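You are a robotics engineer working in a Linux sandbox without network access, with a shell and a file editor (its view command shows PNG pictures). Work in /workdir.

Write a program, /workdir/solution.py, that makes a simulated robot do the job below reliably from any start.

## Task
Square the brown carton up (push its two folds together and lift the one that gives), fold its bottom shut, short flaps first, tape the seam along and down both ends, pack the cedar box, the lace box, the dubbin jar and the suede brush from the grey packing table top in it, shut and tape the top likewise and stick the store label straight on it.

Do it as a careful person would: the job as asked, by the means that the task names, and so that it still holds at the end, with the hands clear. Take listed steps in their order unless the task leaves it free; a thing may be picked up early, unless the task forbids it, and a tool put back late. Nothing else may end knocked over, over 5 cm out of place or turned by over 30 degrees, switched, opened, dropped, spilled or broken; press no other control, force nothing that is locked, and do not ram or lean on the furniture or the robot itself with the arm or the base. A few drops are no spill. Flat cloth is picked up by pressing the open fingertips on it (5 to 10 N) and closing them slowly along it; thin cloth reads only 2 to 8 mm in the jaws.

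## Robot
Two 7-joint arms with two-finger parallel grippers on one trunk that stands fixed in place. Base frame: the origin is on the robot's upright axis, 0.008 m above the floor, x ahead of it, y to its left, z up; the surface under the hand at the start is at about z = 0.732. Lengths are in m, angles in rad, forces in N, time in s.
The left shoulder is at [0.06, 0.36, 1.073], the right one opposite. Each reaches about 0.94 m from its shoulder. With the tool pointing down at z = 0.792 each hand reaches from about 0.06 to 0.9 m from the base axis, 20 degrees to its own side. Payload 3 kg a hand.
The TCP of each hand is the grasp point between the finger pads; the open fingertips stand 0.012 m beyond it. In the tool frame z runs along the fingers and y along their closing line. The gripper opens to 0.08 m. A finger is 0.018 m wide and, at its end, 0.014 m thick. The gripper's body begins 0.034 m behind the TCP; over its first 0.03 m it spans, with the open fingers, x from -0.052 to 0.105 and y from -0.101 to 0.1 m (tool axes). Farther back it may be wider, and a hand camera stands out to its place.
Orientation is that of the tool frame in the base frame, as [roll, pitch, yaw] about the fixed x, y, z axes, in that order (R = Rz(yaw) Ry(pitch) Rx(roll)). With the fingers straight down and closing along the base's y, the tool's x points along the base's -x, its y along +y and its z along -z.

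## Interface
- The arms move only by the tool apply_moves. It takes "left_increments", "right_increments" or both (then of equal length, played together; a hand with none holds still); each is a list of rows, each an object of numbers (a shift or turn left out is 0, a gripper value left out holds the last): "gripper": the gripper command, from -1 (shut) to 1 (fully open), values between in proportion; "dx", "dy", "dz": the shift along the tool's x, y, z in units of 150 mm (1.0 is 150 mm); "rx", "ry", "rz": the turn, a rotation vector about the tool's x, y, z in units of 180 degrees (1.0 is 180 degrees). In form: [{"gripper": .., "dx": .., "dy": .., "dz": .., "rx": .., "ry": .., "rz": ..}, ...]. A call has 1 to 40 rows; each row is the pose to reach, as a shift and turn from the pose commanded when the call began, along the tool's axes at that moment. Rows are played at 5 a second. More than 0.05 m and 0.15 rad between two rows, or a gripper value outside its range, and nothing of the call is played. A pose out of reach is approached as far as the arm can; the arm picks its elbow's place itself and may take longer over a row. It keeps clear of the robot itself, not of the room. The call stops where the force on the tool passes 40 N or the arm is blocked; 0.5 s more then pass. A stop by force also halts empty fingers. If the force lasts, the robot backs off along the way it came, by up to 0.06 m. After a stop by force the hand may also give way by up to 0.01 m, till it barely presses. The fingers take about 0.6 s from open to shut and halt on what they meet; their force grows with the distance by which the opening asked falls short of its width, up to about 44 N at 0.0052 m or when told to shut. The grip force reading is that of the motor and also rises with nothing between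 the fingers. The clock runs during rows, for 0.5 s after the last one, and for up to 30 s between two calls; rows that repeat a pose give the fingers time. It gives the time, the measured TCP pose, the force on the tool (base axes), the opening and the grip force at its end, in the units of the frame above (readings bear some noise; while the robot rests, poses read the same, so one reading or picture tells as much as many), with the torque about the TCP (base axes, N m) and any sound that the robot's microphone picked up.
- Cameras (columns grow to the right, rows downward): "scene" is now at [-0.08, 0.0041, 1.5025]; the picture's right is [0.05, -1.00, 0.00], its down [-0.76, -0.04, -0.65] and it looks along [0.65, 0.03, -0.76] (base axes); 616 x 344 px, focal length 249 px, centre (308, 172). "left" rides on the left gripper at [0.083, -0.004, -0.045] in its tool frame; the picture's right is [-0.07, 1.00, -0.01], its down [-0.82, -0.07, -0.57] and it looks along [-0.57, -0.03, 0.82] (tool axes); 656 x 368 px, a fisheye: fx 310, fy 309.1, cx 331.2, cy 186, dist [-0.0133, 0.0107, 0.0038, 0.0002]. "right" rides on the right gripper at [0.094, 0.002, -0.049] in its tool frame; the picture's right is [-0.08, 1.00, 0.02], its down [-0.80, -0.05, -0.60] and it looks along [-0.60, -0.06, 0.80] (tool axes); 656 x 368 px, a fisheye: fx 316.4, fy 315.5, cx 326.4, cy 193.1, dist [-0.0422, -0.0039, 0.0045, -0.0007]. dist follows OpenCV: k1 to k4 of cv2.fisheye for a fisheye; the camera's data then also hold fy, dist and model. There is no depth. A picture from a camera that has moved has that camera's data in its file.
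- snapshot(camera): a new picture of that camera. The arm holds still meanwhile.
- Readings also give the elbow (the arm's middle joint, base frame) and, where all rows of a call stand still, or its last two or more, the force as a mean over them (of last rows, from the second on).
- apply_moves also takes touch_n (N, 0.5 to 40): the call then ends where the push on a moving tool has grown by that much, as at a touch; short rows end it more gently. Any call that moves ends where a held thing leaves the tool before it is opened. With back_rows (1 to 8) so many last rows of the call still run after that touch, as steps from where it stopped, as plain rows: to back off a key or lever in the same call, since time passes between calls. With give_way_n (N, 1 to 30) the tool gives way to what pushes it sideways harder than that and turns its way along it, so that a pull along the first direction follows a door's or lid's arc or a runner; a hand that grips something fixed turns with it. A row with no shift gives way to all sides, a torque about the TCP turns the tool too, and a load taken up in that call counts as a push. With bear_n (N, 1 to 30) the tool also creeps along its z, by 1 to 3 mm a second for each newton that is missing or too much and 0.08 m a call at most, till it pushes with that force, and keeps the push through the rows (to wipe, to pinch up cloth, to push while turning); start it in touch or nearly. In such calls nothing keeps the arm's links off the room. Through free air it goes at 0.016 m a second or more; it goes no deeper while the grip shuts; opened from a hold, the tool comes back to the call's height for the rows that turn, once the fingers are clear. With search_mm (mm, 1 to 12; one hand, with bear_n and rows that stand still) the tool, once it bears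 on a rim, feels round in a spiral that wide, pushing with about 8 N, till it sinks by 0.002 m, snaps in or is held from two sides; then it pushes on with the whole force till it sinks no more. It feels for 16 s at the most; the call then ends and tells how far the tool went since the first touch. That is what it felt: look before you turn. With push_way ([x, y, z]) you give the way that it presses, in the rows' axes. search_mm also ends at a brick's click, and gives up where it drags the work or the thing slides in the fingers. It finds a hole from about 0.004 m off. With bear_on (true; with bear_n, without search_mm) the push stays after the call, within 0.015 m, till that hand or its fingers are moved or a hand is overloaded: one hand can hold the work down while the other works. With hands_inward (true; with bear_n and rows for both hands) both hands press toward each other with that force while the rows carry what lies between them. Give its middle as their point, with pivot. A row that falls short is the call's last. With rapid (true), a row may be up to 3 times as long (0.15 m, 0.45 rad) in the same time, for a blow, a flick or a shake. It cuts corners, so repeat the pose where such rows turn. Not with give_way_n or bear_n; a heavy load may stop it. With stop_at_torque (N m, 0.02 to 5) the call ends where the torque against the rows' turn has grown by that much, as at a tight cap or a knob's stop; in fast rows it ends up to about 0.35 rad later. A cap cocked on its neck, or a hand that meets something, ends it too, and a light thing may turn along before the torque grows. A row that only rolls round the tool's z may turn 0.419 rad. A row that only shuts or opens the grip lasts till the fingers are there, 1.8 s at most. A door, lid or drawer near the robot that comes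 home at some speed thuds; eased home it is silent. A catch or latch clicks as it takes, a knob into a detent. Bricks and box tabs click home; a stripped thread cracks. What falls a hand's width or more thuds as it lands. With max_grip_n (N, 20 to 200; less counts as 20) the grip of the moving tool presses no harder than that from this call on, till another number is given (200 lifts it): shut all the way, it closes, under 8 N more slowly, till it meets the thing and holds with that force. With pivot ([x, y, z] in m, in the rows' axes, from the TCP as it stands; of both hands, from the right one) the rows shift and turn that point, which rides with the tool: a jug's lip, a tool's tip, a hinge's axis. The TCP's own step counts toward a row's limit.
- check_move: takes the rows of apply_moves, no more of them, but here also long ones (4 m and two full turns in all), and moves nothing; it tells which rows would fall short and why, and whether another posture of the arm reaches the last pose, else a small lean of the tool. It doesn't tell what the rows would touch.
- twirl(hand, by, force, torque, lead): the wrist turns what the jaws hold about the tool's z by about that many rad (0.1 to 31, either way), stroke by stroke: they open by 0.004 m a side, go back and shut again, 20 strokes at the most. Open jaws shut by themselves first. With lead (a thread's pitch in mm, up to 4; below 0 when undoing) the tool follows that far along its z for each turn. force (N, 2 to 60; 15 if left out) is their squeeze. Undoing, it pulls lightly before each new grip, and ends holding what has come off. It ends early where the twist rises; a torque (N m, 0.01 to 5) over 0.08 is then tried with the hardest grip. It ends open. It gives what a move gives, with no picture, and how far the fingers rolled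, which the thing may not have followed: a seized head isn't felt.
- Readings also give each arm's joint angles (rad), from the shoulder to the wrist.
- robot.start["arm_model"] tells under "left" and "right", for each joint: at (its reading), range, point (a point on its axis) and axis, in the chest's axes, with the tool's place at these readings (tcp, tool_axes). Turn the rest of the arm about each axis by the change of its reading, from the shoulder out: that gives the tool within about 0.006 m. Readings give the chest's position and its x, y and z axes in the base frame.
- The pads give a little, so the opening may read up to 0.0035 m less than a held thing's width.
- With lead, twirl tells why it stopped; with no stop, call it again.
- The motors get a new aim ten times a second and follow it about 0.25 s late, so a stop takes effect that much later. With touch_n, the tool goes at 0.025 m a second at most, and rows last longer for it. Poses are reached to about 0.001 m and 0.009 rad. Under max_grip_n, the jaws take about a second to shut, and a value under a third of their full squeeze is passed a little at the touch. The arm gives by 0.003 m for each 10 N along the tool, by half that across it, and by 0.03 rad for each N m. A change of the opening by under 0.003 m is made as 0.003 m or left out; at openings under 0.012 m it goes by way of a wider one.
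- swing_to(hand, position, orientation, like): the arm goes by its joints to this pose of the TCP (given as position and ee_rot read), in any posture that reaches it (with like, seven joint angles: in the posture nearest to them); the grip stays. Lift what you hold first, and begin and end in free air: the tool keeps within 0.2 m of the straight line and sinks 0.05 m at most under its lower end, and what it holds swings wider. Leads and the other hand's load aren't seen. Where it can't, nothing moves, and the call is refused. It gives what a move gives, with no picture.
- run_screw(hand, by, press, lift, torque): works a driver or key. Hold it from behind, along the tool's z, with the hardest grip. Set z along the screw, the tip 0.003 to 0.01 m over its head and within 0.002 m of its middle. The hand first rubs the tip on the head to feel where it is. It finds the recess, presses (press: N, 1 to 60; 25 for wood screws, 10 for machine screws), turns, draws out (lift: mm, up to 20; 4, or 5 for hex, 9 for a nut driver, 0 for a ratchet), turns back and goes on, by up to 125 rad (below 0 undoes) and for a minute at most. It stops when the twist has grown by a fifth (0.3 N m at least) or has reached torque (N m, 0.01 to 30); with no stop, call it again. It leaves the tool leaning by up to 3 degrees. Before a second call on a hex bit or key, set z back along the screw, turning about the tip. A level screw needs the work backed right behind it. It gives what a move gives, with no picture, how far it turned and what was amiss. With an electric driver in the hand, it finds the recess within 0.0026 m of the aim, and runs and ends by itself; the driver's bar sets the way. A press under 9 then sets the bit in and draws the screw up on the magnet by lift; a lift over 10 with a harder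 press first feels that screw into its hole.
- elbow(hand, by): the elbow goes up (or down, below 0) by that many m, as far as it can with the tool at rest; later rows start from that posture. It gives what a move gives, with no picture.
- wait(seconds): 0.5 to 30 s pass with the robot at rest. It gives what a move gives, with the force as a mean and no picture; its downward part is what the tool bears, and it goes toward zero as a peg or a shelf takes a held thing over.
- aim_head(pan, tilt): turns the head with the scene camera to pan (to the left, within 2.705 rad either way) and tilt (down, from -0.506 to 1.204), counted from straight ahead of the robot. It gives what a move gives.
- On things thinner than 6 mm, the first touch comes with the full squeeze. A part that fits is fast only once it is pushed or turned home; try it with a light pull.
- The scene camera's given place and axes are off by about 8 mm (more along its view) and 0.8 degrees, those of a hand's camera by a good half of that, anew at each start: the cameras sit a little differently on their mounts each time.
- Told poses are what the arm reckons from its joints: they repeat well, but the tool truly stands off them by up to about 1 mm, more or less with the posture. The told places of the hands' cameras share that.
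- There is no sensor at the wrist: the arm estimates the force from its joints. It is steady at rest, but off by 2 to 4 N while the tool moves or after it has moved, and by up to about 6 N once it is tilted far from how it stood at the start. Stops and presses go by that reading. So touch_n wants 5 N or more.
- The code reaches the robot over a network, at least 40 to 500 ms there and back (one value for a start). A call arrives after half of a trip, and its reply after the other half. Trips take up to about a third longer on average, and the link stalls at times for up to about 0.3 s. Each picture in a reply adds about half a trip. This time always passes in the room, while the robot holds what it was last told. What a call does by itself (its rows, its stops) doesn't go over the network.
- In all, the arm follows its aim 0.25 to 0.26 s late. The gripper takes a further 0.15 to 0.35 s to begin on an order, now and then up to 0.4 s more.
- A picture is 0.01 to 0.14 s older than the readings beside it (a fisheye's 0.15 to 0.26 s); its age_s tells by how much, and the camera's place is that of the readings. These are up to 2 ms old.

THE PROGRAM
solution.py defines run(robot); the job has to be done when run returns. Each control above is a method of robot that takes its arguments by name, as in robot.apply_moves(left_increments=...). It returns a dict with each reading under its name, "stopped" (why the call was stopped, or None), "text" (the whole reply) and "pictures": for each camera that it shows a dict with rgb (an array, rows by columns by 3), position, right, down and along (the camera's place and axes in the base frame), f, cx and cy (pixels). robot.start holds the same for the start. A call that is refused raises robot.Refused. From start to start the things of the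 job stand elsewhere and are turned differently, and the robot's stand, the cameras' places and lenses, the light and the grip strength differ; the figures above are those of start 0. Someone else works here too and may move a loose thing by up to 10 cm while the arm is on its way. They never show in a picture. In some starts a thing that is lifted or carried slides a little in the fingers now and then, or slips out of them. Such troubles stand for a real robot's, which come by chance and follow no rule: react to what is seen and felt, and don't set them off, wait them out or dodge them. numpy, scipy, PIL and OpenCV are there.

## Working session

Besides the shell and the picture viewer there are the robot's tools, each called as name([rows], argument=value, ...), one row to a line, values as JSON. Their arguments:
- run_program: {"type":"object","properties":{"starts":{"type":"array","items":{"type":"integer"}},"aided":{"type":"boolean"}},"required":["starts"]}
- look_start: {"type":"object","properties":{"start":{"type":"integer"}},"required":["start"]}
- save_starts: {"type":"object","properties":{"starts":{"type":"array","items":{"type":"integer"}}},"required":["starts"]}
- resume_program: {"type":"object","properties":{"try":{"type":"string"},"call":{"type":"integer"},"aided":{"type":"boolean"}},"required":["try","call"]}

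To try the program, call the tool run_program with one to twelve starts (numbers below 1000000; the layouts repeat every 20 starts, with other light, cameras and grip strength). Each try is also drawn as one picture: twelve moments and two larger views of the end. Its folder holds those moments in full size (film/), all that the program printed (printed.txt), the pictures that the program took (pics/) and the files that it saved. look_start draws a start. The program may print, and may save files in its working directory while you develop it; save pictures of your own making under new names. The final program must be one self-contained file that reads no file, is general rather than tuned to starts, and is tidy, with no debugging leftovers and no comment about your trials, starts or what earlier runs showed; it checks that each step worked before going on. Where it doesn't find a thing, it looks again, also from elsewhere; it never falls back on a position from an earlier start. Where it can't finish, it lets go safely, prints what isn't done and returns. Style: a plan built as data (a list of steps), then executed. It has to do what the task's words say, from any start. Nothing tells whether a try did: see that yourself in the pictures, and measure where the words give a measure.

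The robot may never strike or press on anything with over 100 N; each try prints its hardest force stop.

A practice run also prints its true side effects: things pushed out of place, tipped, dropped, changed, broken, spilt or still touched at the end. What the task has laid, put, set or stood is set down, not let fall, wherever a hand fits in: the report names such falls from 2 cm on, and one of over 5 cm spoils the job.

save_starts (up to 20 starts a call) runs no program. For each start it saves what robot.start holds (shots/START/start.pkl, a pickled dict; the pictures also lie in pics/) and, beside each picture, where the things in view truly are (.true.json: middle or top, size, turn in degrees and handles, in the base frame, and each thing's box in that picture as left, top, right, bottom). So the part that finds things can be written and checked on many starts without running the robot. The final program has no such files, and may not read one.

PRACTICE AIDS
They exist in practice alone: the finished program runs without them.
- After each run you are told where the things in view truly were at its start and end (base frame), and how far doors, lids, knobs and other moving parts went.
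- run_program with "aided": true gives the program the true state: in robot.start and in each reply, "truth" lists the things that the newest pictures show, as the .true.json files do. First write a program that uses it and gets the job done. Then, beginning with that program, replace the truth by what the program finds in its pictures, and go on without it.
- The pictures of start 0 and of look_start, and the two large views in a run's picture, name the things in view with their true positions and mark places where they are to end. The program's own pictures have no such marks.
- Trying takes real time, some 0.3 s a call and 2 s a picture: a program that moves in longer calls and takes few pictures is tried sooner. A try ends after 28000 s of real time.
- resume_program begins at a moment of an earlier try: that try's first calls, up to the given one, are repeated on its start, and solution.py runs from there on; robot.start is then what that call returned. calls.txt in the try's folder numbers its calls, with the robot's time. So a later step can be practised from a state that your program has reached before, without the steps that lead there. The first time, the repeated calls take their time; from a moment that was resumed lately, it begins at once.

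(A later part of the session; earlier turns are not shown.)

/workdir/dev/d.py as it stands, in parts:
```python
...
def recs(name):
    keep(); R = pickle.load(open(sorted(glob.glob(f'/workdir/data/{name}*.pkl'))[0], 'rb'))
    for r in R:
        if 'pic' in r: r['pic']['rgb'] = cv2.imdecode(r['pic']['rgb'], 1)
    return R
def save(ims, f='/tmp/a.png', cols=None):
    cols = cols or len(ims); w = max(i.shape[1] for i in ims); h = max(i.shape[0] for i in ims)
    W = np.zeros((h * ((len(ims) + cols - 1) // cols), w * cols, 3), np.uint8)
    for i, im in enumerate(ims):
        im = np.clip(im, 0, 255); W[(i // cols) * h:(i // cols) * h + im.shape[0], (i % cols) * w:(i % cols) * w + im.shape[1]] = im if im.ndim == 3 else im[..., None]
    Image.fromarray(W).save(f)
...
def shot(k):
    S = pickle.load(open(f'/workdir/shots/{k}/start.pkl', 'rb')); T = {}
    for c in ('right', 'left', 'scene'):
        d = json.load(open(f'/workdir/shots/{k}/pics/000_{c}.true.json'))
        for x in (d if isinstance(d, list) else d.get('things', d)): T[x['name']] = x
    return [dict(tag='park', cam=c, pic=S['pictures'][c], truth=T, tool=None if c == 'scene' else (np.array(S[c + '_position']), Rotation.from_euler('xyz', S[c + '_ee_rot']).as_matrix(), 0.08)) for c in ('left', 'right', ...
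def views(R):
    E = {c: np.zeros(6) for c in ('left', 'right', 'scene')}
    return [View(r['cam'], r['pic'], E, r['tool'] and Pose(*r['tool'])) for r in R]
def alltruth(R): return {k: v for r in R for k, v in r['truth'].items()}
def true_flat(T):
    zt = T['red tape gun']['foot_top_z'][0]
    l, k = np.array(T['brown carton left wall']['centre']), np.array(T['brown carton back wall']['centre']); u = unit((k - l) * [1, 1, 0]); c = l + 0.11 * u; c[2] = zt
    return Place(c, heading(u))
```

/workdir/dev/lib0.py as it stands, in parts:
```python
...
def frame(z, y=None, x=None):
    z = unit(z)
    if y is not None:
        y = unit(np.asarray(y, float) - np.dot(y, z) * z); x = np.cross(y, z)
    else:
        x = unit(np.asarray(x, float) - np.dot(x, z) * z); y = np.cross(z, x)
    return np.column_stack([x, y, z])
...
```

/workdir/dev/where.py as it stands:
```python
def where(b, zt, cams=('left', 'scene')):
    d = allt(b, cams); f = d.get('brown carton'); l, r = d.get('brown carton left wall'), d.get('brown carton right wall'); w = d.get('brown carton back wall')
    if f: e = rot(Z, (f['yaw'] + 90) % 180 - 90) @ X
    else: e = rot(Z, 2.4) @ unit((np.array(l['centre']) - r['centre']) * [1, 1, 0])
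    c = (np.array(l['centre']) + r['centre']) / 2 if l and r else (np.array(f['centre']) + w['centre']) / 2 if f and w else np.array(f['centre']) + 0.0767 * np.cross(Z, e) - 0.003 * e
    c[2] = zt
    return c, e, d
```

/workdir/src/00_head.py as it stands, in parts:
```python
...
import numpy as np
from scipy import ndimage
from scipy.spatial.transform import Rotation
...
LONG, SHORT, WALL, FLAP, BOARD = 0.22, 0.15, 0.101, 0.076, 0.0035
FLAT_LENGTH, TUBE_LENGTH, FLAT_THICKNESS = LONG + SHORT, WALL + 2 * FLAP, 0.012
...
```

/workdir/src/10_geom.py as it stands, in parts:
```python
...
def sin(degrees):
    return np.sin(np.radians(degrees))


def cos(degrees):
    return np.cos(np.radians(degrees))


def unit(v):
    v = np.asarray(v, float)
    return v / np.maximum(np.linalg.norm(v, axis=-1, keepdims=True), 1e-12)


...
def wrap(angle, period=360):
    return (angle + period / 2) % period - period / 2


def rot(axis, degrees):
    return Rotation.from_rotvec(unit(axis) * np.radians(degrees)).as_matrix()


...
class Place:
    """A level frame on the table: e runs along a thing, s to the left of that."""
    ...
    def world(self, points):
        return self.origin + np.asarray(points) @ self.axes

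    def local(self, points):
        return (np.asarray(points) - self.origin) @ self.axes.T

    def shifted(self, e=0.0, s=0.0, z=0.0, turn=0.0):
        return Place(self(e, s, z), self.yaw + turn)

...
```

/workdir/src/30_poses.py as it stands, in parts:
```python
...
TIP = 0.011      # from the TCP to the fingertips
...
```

```bash
cd /workdir; cat > src/40_camera.py <<'E'
# ---------------------------------------------------------------- seeing

def ramp(x, low, high):
    return np.clip((x - low) / (high - low), 0, 1)


# How much a pixel is of a tint, from u = (r - g) / mean, w = (g - b) / mean and its light against the table's.
TINTS = {
    'grey': lambda u, w, light: ramp(np.hypot(u, w), 0.11, 0.04) * ramp(light, 0.35, 0.5),
    'tan': lambda u, w, light: ramp(w, 0.09, 0.22) * ramp(u, -0.06, 0.02) * ramp(u - w, 0.4, 0.2),
    'orange': lambda u, w, light: ramp(u + w, 0.75, 0.95) * ramp(w, 0.2, 0.35),
    'red': lambda u, w, light: ramp(u - w, 0.06, 0.3) * ramp(u, 0.05, 0.15),
    'scarlet': lambda u, w, light: ramp(u - w, 0.4, 0.7) * ramp(u, 0.4, 0.6),
    'blue': lambda u, w, light: ramp(-u - w, 0.08, 0.3) * ramp(w, 0.05, 0),
    'green': lambda u, w, light: ramp(w - u, 0.1, 0.35) * ramp(u, 0.02, -0.04) * ramp(w, 0, 0.08),
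    'dark': lambda u, w, light: ramp(light, 0.85, 0.5) * ramp(np.hypot(u, w), 0.6, 0.35),
}
# Mixes of r, g and b in which a tint stands out against the table, shadows or not.
CONTRASTS = {'tan': (0.4, 0.6, -1), 'red': (1, -1.5, 0.5), 'scarlet': (0.5, -1, 0.5), 'blue': (-0.7, -0.3, 1),
             'green': (-1, 1.5, -0.5), 'white': (0.15, 0.15, 0.15)}


class View:
    """One picture. The camera's place is corrected by its mounting error: a shift, then a turn (rad)."""

    def __init__(self, name, picture, errors, tool=None):
        self.name, self.errors, self.tool = name, errors, tool
        self.rgb = cv2.GaussianBlur(np.asarray(picture['rgb'], np.float32), (0, 0), 0.6)
        self.told_position = np.array(picture['position'], float)
        self.told_axes = np.array([picture['right'], picture['down'], picture['along']], float)
        self.focal = np.array([picture['f'], picture.get('fy', picture['f'])], float)
        self.centre = np.array([picture['cx'], picture['cy']], float)
        self.fisheye = np.r_[1, picture['dist']][::-1] if picture.get('model') == 'fisheye' else None
        self.grey = np.full(3, 150, np.float32)
        self.layers = {}

    @property
    def position(self):
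        return self.told_position + self.errors[self.name][:3] @ self.told_axes

    @property
    def axes(self):
        return cv2.Rodrigues(self.errors[self.name][3:])[0] @ self.told_axes

    def pixels(self, points):
        q = (np.asarray(points, float) - self.position) @ self.axes.T
        if self.fisheye is None:
            return q[..., :2] / np.maximum(q[..., 2:], 0.01) * self.focal + self.centre
        off_axis = np.arctan2(np.hypot(q[..., 0], q[..., 1]), q[..., 2])[..., None]
        radius = off_axis * np.polyval(self.fisheye, np.minimum(off_axis, 1.2) ** 2)
        return unit(q[..., :2]) * radius * self.focal + self.centre

    def shows(self, pixels, margin=1):
        inside = ((pixels > margin) & (pixels < np.array(self.rgb.shape[1::-1]) - 1 - margin)).all(-1)
        if self.fisheye is None:
            return inside
        return inside & (np.linalg.norm(pixels - self.centre, axis=-1) < 0.46 * self.rgb.shape[1] - margin)

    def balance(self, table_points):
        """Take the colour that most of these points have as neutral grey."""
        pixels = self.pixels(table_points)
        column, row = pixels[self.shows(pixels)].astype(int).T
        colours = self.rgb[row, column] + 1
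        colours = colours[colours.mean(1) > 50]
        if len(colours) > 20:
            hues = colours / colours.mean(1, keepdims=True)
            near = np.linalg.norm(hues[::max(1, len(hues) // 100), None] - hues, axis=2) < 0.025
            self.grey = np.median(colours[near[near.sum(1).argmax()]], axis=0)
            self.layers = {}

    def tint(self, name):
        if name not in self.layers:
            r, g, b = cv2.split(self.rgb / self.grey)
            light = (r + g + b) / 3 + 0.02
            self.layers[name] = TINTS[name]((r - g) / light, (g - b) / light, light)
        return self.layers[name]

    def contrast(self, name):
        return self.rgb @ (np.float32(CONTRASTS[name]) / self.grey)


def sample(image, pixels):
    return ndimage.map_coordinates(image, [pixels[..., 1], pixels[..., 0]], order=1, mode='nearest')


def tint_at(views, tint, points):
    """How much of that tint the views see at these points; nearer views count for more."""
    total, weights = 0, 1e-9
    for view in views:
        pixels = view.pixels(points)
        sight = view.position - points
        weight = view.shows(pixels) * np.abs(sight[..., 2]) / np.linalg.norm(sight, axis=-1) ** 3
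        total, weights = total + weight * sample(view.tint(tint), pixels), weights + weight
    return total / weights


def lattice(e, s, z=0.0):
    return np.stack(np.broadcast_arrays(np.reshape(e, (-1, 1)), np.reshape(s, (1, -1)), z), -1).astype(float)


def patch(length, width, z, e=0.0, s=0.0, count=(5, 3)):
    return lattice(e + length * np.linspace(-0.5, 0.5, count[0]), s + width * np.linspace(-0.5, 0.5, count[1]), z).reshape(-1, 3)


def border(length, width, z, count=(8, 5)):
    return np.vstack([patch(length, width, z, count=(count[0], 2)), patch(length, 0.6 * width, z, count=(2, count[1] - 2))])


def ring(radius, z, e=0.0, s=0.0, count=16):
    angles = np.arange(count) * 360 / count
    return np.column_stack([e + radius * cos(angles), s + radius * sin(angles), np.full(count, z)])


def search(views, marks, around, reach, turns, cell):
    """The place within reach (e, s) of another that best shows the marks (tint, weight, points), and its score."""
    pad = int(max(np.linalg.norm(points[:, :2], axis=1).max() for _, _, points in marks) / cell) + 1
    e, s = (np.arange(-int(r / cell) - pad, int(r / cell) + pad + 1) * cell for r in reach)
    maps = {key: tint_at(views, key[0], around.world(lattice(e, s, key[1]))).astype(np.float32)
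            for key in {(tint, points[0, 2]) for tint, _, points in marks}}
    rows, columns = len(e) - 2 * pad, len(s) - 2 * pad
    best = (None, -np.inf)
    for turn in turns:
        score = np.zeros((rows, columns), np.float32)
        for tint, weight, points in marks:
            for i, j, _ in np.rint(points @ rot(Z, turn).T / cell).astype(int) + pad:
                score += weight / len(points) * maps[tint, points[0, 2]][i:i + rows, j:j + columns]
        score = cv2.GaussianBlur(score, (0, 0), 0.6)
        i, j = np.unravel_index(score.argmax(), score.shape)
        if score[i, j] > best[1]:
            best = (around.shifted(e[i + pad], s[j + pad], turn=turn), float(score[i, j]))
    return best


def prism(base, rise):
    """A convex solid, as its two end faces."""
    return np.array([base, np.add(base, rise)], float)


def brick(low, high):
    (a, b, c), (d, e, f) = low, high
    return prism([(a, b, c), (d, b, c), (d, e, c), (a, e, c)], (0, 0, f - c))


def first_hit(solids, eye, points):
    """How far along the way from the eye to each point the solids are met (1: at the point, inf: never)."""
    first = np.full(points.shape[:-1], np.inf)
    for solid in solids:
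        planes = ConvexHull(solid.reshape(-1, 3)).equations
        along = (points - eye) @ planes[:, :3].T + 1e-12
        cut = -(planes[:, :3] @ eye + planes[:, 3]) / along
        enters, leaves = np.where(along < 0, cut, 0).max(-1), np.where(along > 0, cut, np.inf).min(-1)
        first = np.where(enters < leaves, np.minimum(first, enters), first)
    return first


def edge_samples(solids, spacing):
    """Points along the solids' edges, each as two corner numbers and the share of the way between them."""
    pairs, first = [], 0
    for solid in solids:
        n = solid.shape[1]
        for k in range(n):
            pairs += [(first + a, first + b) for a, b in ((k, (k + 1) % n), (n + k, n + (k + 1) % n), (k, n + k))]
        first += 2 * n
    corners = np.vstack([solid.reshape(-1, 3) for solid in solids])
    counts = [int(round(np.linalg.norm(corners[a] - corners[b]) / spacing)) for a, b in pairs]
    ends = np.repeat(pairs, counts, axis=0)
    return ends[:, 0], ends[:, 1], np.concatenate([(np.arange(n) + 0.5) / max(n, 1) for n in counts])[:, None]


def outline(view, solids, points, tangents, screens):
    """Which edge points lie on the solids' outline in that view, and the outward normals in the picture."""
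    eye = view.position
    pixel = unit(np.cross(tangents, points - eye)) * np.linalg.norm(points - eye, axis=1)[:, None] / view.focal[0]
    covered = np.isfinite(first_hit(solids, eye, points + np.reshape([-2.5, -0.2, 0.2, 2.5], (4, 1, 1)) * pixel))
    outward = (covered[0] & ~covered[2] & ~covered[3]) * 1.0 - (covered[3] & ~covered[1] & ~covered[0])
    pixels = view.pixels(points)
    chosen = np.flatnonzero((outward != 0) & view.shows(pixels, 4))
    if view.tool is not None:
        screens = screens + [solid @ view.tool.R.T + view.tool.p for solid in fingers(view.tool.width, 0.003)]
    chosen = chosen[first_hit(screens, eye, points[chosen]) > 1]
    return chosen, unit(view.pixels(points + outward[:, None] * pixel) - pixels)[chosen]


def nearest_edges(image, pixels, normals, span):
    """How many pixels outward of each point the image falls off most sharply, and whether it does at all."""
    offsets = np.arange(-round(span) - 1.5, round(span) + 1.6, 0.5)
    lines = pixels[:, None] + offsets[:, None] * normals[:, None]
    profile = sum(sample(image, lines + shift * (normals[:, None, ::-1] * [1, -1])) for shift in (-1.2, 0, 1.2)) / 3
    fall, offsets = profile[:, :-4] - profile[:, 4:], offsets[2:-2]
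    peaks = (fall[:, 1:-1] >= fall[:, :-2]) & (fall[:, 1:-1] > fall[:, 2:])
    best = (peaks * fall[:, 1:-1] * np.exp(-0.5 * (offsets[1:-1] / span) ** 2)).argmax(1) + 1
    before, peak, after = (fall[np.arange(len(best)), best + k] for k in (-1, 0, 1))
    shift = np.clip((after - before) / np.maximum(2 * peak - before - after, 1e-6), -1, 1) / 4
    return offsets[best] + shift, peak > max(0.025, 0.25 * np.percentile(peak, 75))


Fit = namedtuple('Fit', 'values agreement')


def fit_outline(views, shape, guess, doubt, tint, screens=(), spans=(0.02, 0.012, 0.006, 0.003, 0.002), loose=None):
    """Tune the values of shape(values), a list of solids, till their outline lies on the edges in the views.

    doubt tells how far each guess may be off. Cameras named in loose {name: doubt} have their errors tuned too.
    """
    loose = loose or {}
    errors = views[0].errors
    doubts = np.concatenate([doubt, *loose.values()])
    prior = np.r_[guess, np.zeros(6 * len(loose))]
    state = np.concatenate([guess, *(errors[name] for name in loose)])

    def corners_at(state):
        errors.update(zip(loose, state[len(guess):].reshape(-1, 6)))
        return np.vstack([solid.reshape(-1, 3) for solid in shape(state[:len(guess)])])

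    a, b, share = edge_samples(shape(guess), np.ptp(corners_at(state), axis=0).max() / 30)
    agreement = 0.0
    for span in spans:
        corners, solids, matches = corners_at(state), shape(state[:len(guess)]), []
        points = corners[a] + share * (corners[b] - corners[a])
        for view in views:
            chosen, normals = outline(view, solids, points, corners[b] - corners[a], list(screens))
            if len(chosen) > 3:
                scale = view.focal[0] / np.linalg.norm(points.mean(0) - view.position)
                pixels = view.pixels(points[chosen])
                offsets, found = nearest_edges(view.contrast(tint), pixels, normals, max(2.0, span * scale))
                matches.append((view, chosen, normals, pixels + offsets[:, None] * normals, found, max(0.6, span * scale / 4)))
        if not matches:
            break

        def misses(state):
            corners = corners_at(state)
            points = corners[a] + share * (corners[b] - corners[a])
            return np.concatenate([((view.pixels(points[chosen]) - targets) * normals).sum(1)
                                   for view, chosen, normals, targets, _, _ in matches])

        miss, found = misses(state), np.concatenate([m[4] for m in matches])
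        leeway = np.concatenate([np.full(len(m[1]), m[5]) for m in matches])
        slopes = np.column_stack([(misses(state + 0.01 * nudge) - miss) / 0.01 for nudge in np.diag(doubts)])
        change = np.zeros(len(state))
        for widening in (4, 3, 2, 1.5, 1, 1):
            weights = found / (1 + ((miss + slopes @ change) / (widening * leeway)) ** 2) ** 2
            change = -np.linalg.solve(slopes.T @ (weights[:, None] * slopes) + np.eye(len(state)),
                                      slopes.T @ (weights * miss) + (state - prior) / doubts)
        state = state + change * doubts
        agreement = float(np.mean(found & (np.abs(misses(state)) < 1.5)))
    return Fit(state[:len(guess)], agreement)


E
sed -i 's/^from scipy import ndimage/from scipy import ndimage\nfrom scipy.spatial import ConvexHull/' src/00_head.py
cat > src/45_shapes.py <<'E'
# ---------------------------------------------------------------- what things look like

def fingers(width, margin=0.0):
    """The two fingers in the tool frame."""
    inner, half = width / 2 - margin, 0.0095 + margin
    section = [(inner, TIP + margin), (inner + 0.014 + 2 * margin, TIP + margin), (inner + 0.024 + 2 * margin, -0.036), (inner, -0.036)]
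    return [prism([(-half, side * y, z) for y, z in section], (2 * half, 0, 0)) for side in (1, -1)]


def carton_panels(angle, lower, upper):
    """Walls and flaps about the carton's middle, with the long walls along x and the creases between them along z.

    angle is that between the walls. lower and upper tell how far the flaps are folded in, in the order -y, +x, +y, -x.
    """
    slant = SHORT / 2 * np.array([cos(angle), sin(angle), 0])
    corners = [-LONG / 2 * X - slant, LONG / 2 * X - slant, LONG / 2 * X + slant, -LONG / 2 * X + slant]
    panels = []
    for k, (start, end) in enumerate(zip(corners, corners[1:] + corners[:1])):
        along = unit(end - start)
        out = np.array([along[1], -along[0], 0])
        crease, slot = WALL / 2 - BOARD * (k % 2), (0.001, 0.004)[k % 2] * along
        panels.append(prism([start - crease * Z, end - crease * Z, end + crease * Z, start + crease * Z], BOARD * out))
        for up, fold in ((-Z, lower[k]), (Z, upper[k])):
            a, b = start + slot + crease * up, end - slot + crease * up
            reach = (FLAP - 0.001) * (cos(fold) * up - sin(fold) * out)
            panels.append(prism([a, b, b + reach, a + reach], BOARD * (cos(fold) * out + sin(fold) * up)))
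    return panels


def lying_carton(angle):
    middle = (BOARD + SHORT / 2 * sin(angle)) * Z
    return [panel[..., [0, 2, 1]] + middle for panel in carton_panels(angle, [0] * 4, [0] * 4)]


FLAT_MARKS = [('tan', 1, patch(0.33, 0.21, FLAT_THICKNESS, count=(7, 5))),
              ('tan', -1, border(0.41, 0.29, FLAT_THICKNESS, count=(10, 8)))]


E
cat > /tmp/s.py <<'E'
import sys, time; sys.path.insert(0,'/workdir/dev')
from d import *
def draw(v, solids, screens=(), im=None, sc=2, col=(0,255,255)):
    if im is None: im=cv2.resize(v.rgb,None,fx=sc,fy=sc,interpolation=cv2.INTER_CUBIC).clip(0,255).astype(np.uint8)
    a,b,sh=edge_samples(solids,0.006); C=np.vstack([s.reshape(-1,3) for s in solids]); P=C[a]+sh*(C[b]-C[a]); ch,n=outline(v,solids,P,C[b]-C[a],list(screens))
    for p in (v.pixels(P[ch])+.5)*sc-.5: cv2.circle(im,tuple(int(round(x)) for x in p),1,col,-1)
    return im
for nm in ('066_start22','066_start27'):
    R=recs(nm); V=views(R); T=alltruth(R); F=true_flat(T); zt=F.origin[2]; t=time.time()
    for v in V: v.balance(patch(.3,.9,zt,.62,.05,(25,60))); print(v.name,v.grey,v.grey/v.grey.mean())
    P,sc=search(V[:3],FLAT_MARKS,Place([.58,.05,.74],0),(.3,.45),range(0,180,6),0.01); print(P.origin,P.yaw,sc,F.origin,F.yaw,time.time()-t)
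    g=patch(.5,.9,zt,.62,.05,(35,60)); l=P.local(g); g=g[(abs(l[:,0])>.2)|(abs(l[:,1])>.14)]
    for v in V: v.balance(g); print(v.name,v.grey,v.grey/v.grey.mean())
    yaw=P.yaw if abs(wrap(P.yaw-F.yaw))<90 else P.yaw-180
    sh=lambda x:[Place([x[0],x[1],zt],x[2]).world(s) for s in lying_carton(2)]
    hd=np.r_[[.003]*3,[.005]*3]
    f=fit_outline(V,sh,np.r_[P.origin[:2],yaw],[.03,.03,6],'tan',spans=(.03,.02,.012,.006,.003,.002),loose=dict(left=hd,right=hd,scene=2*hd))
    print(f,f.values-np.r_[F.origin[:2],F.yaw],time.time()-t,T['brown carton left wall']['axis']); print(V[0].errors)
    for v in V: print(v.name,fit_outline([v],sh,f.values,[.03,.03,6],'tan',spans=(.003,.002)))
save([draw(V[i],sh(f.values)) for i in (2,3,5,6)],cols=2)
E
python3 /tmp/s.py; sed -n '/^def draw/,/return im/p' /tmp/s.py >> dev/d.py
```

```text
left [155.053  163.6373 167.7198] [0.9563 1.0093 1.0344]
right [136.3143 145.2904 154.5577] [0.9376 0.9993 1.0631]
scene [140.6886 137.8926 146.4164] [0.9931 0.9734 1.0335]
left [142.6667 151.2279 155.1151] [0.9532 1.0104 1.0364]
right [141.9765 150.8298 160.6415] [0.9393 0.9979 1.0628]
left [141.2948 149.2203 153.0894] [0.9555 1.0091 1.0353]
right [139.6356 148.768  158.0265] [0.9383 0.9997 1.0619]
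[ 0.44 -0.02  0.74] 54.0 0.8614668250083923 [ 0.4389 -0.0182  0.746 ] -123.08878456802839 0.06257152557373047
left [157.4618 166.4071 170.488 ] [0.9556 1.0098 1.0346]
right [136.4016 145.5428 154.5577] [0.9375 1.0003 1.0622]
scene [142.4223 139.3492 148.0686] [0.994  0.9726 1.0334]
left [144.8348 153.9044 157.7221] [0.9519 1.0115 1.0366]
right [145.5669 155.3102 164.5282] [0.9383 1.0011 1.0605]
left [144.7712 152.1971 156.5482] [0.9577 1.0068 1.0356]
right [141.7694 150.5466 160.2359] [0.9398 0.998  1.0622]
Fit(values=array([   0.4378,   -0.0174, -122.8755]), agreement=0.9206842923794712) [-0.0011  0.0008  0.2133] 0.5193898677825928 [-0.84, 0.55, 0.0]
{'left': array([ 0.0062, -0.0017, -0.005 ,  0.003 ,  0.0043,  0.0056]), 'right': array([ 0.0019, -0.002 ,  0.0005,  0.0082, -0.0071, -0.0011]), 'scene': array([ 0.007 ,  0.0038,  0.    ,  0.0173, -0.0081, -0.0027])}
left Fit(values=array([   0.4374,   -0.0188, -122.8619]), agreement=0.95)
right Fit(values=array([   0.438,   -0.017, -122.673]), agreement=1.0)
scene Fit(values=array([   0.4379,   -0.0173, -122.9156]), agreement=1.0)
left Fit(values=array([   0.4376,   -0.0173, -122.9972]), agreement=0.7272727272727273)
right Fit(values=array([   0.4378,   -0.0175, -122.8872]), agreement=0.9230769230769231)
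left Fit(values=array([   0.4379,   -0.0172, -122.843 ]), agreement=0.8809523809523809)
right Fit(values=array([   0.4377,   -0.0174, -122.9302]), agreement=0.9090909090909091)
left [153.9294 154.3487 161.3123] [0.9834 0.9861 1.0306]
right [162.9602 165.97   162.9535] [0.9939 1.0123 0.9939]
scene [162.8217 163.8073 154.2848] [1.0157 1.0219 0.9624]
left [144.9143 145.6153 151.9335] [0.9826 0.9873 1.0301]
right [166.8085 169.8362 164.3054] [0.999  1.0171 0.984 ]
left [147.991  148.5754 155.2019] [0.9827 0.9866 1.0306]
right [151.0628 153.9974 150.6026] [0.9946 1.0139 0.9915]
[0.59 0.   0.74] 72.0 0.9009696841239929 [0.5956 0.0025 0.736 ] -108.23940084665117 0.05605125427246094
left [152.4107 153.0773 160.3236] [0.9816 0.9859 1.0325]
right [163.7729 167.0538 163.6557] [0.9936 1.0135 0.9929]
scene [161.4427 162.639  152.964 ] [1.0153 1.0228 0.9619]
left [149.2704 149.9176 156.5248] [0.9827 0.9869 1.0304]
right [170.7075 173.9438 169.9874] [0.9951 1.014  0.9909]
left [147.4766 147.8034 154.55  ] [0.9835 0.9857 1.0307]
right [152.1672 155.0843 151.7482] [0.9946 1.0136 0.9918]
Fit(values=array([   0.5943,    0.0031, -108.0036]), agreement=0.9453836150845254) [-0.0012  0.0005  0.2358] 0.5244183540344238 [-0.95, 0.31, 0.0]
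{'left': array([ 0.008 , -0.0001,  0.0016, -0.0021,  0.0034, -0.0017]), 'right': array([ 0.0017, -0.0026,  0.0077, -0.0012, -0.0031, -0.0033]), 'scene': array([-0.001 , -0.0016, -0.0016, -0.0034,  0.0057,  0.0067])}
left Fit(values=array([   0.5945,    0.0023, -108.0008]), agreement=0.9775280898876404)
right Fit(values=array([   0.5943,    0.0028, -107.9981]), agreement=1.0)
scene Fit(values=array([   0.5943,    0.003 , -108.2396]), agreement=1.0)
left Fit(values=array([   0.5943,    0.0033, -108.1273]), agreement=0.911504424778761)
right Fit(values=array([   0.5942,    0.0029, -107.9589]), agreement=0.9425287356321839)
left Fit(values=array([   0.5944,    0.0032, -108.0018]), agreement=1.0)
right Fit(values=array([   0.5943,    0.0031, -107.9717]), agreement=0.855072463768116)
```

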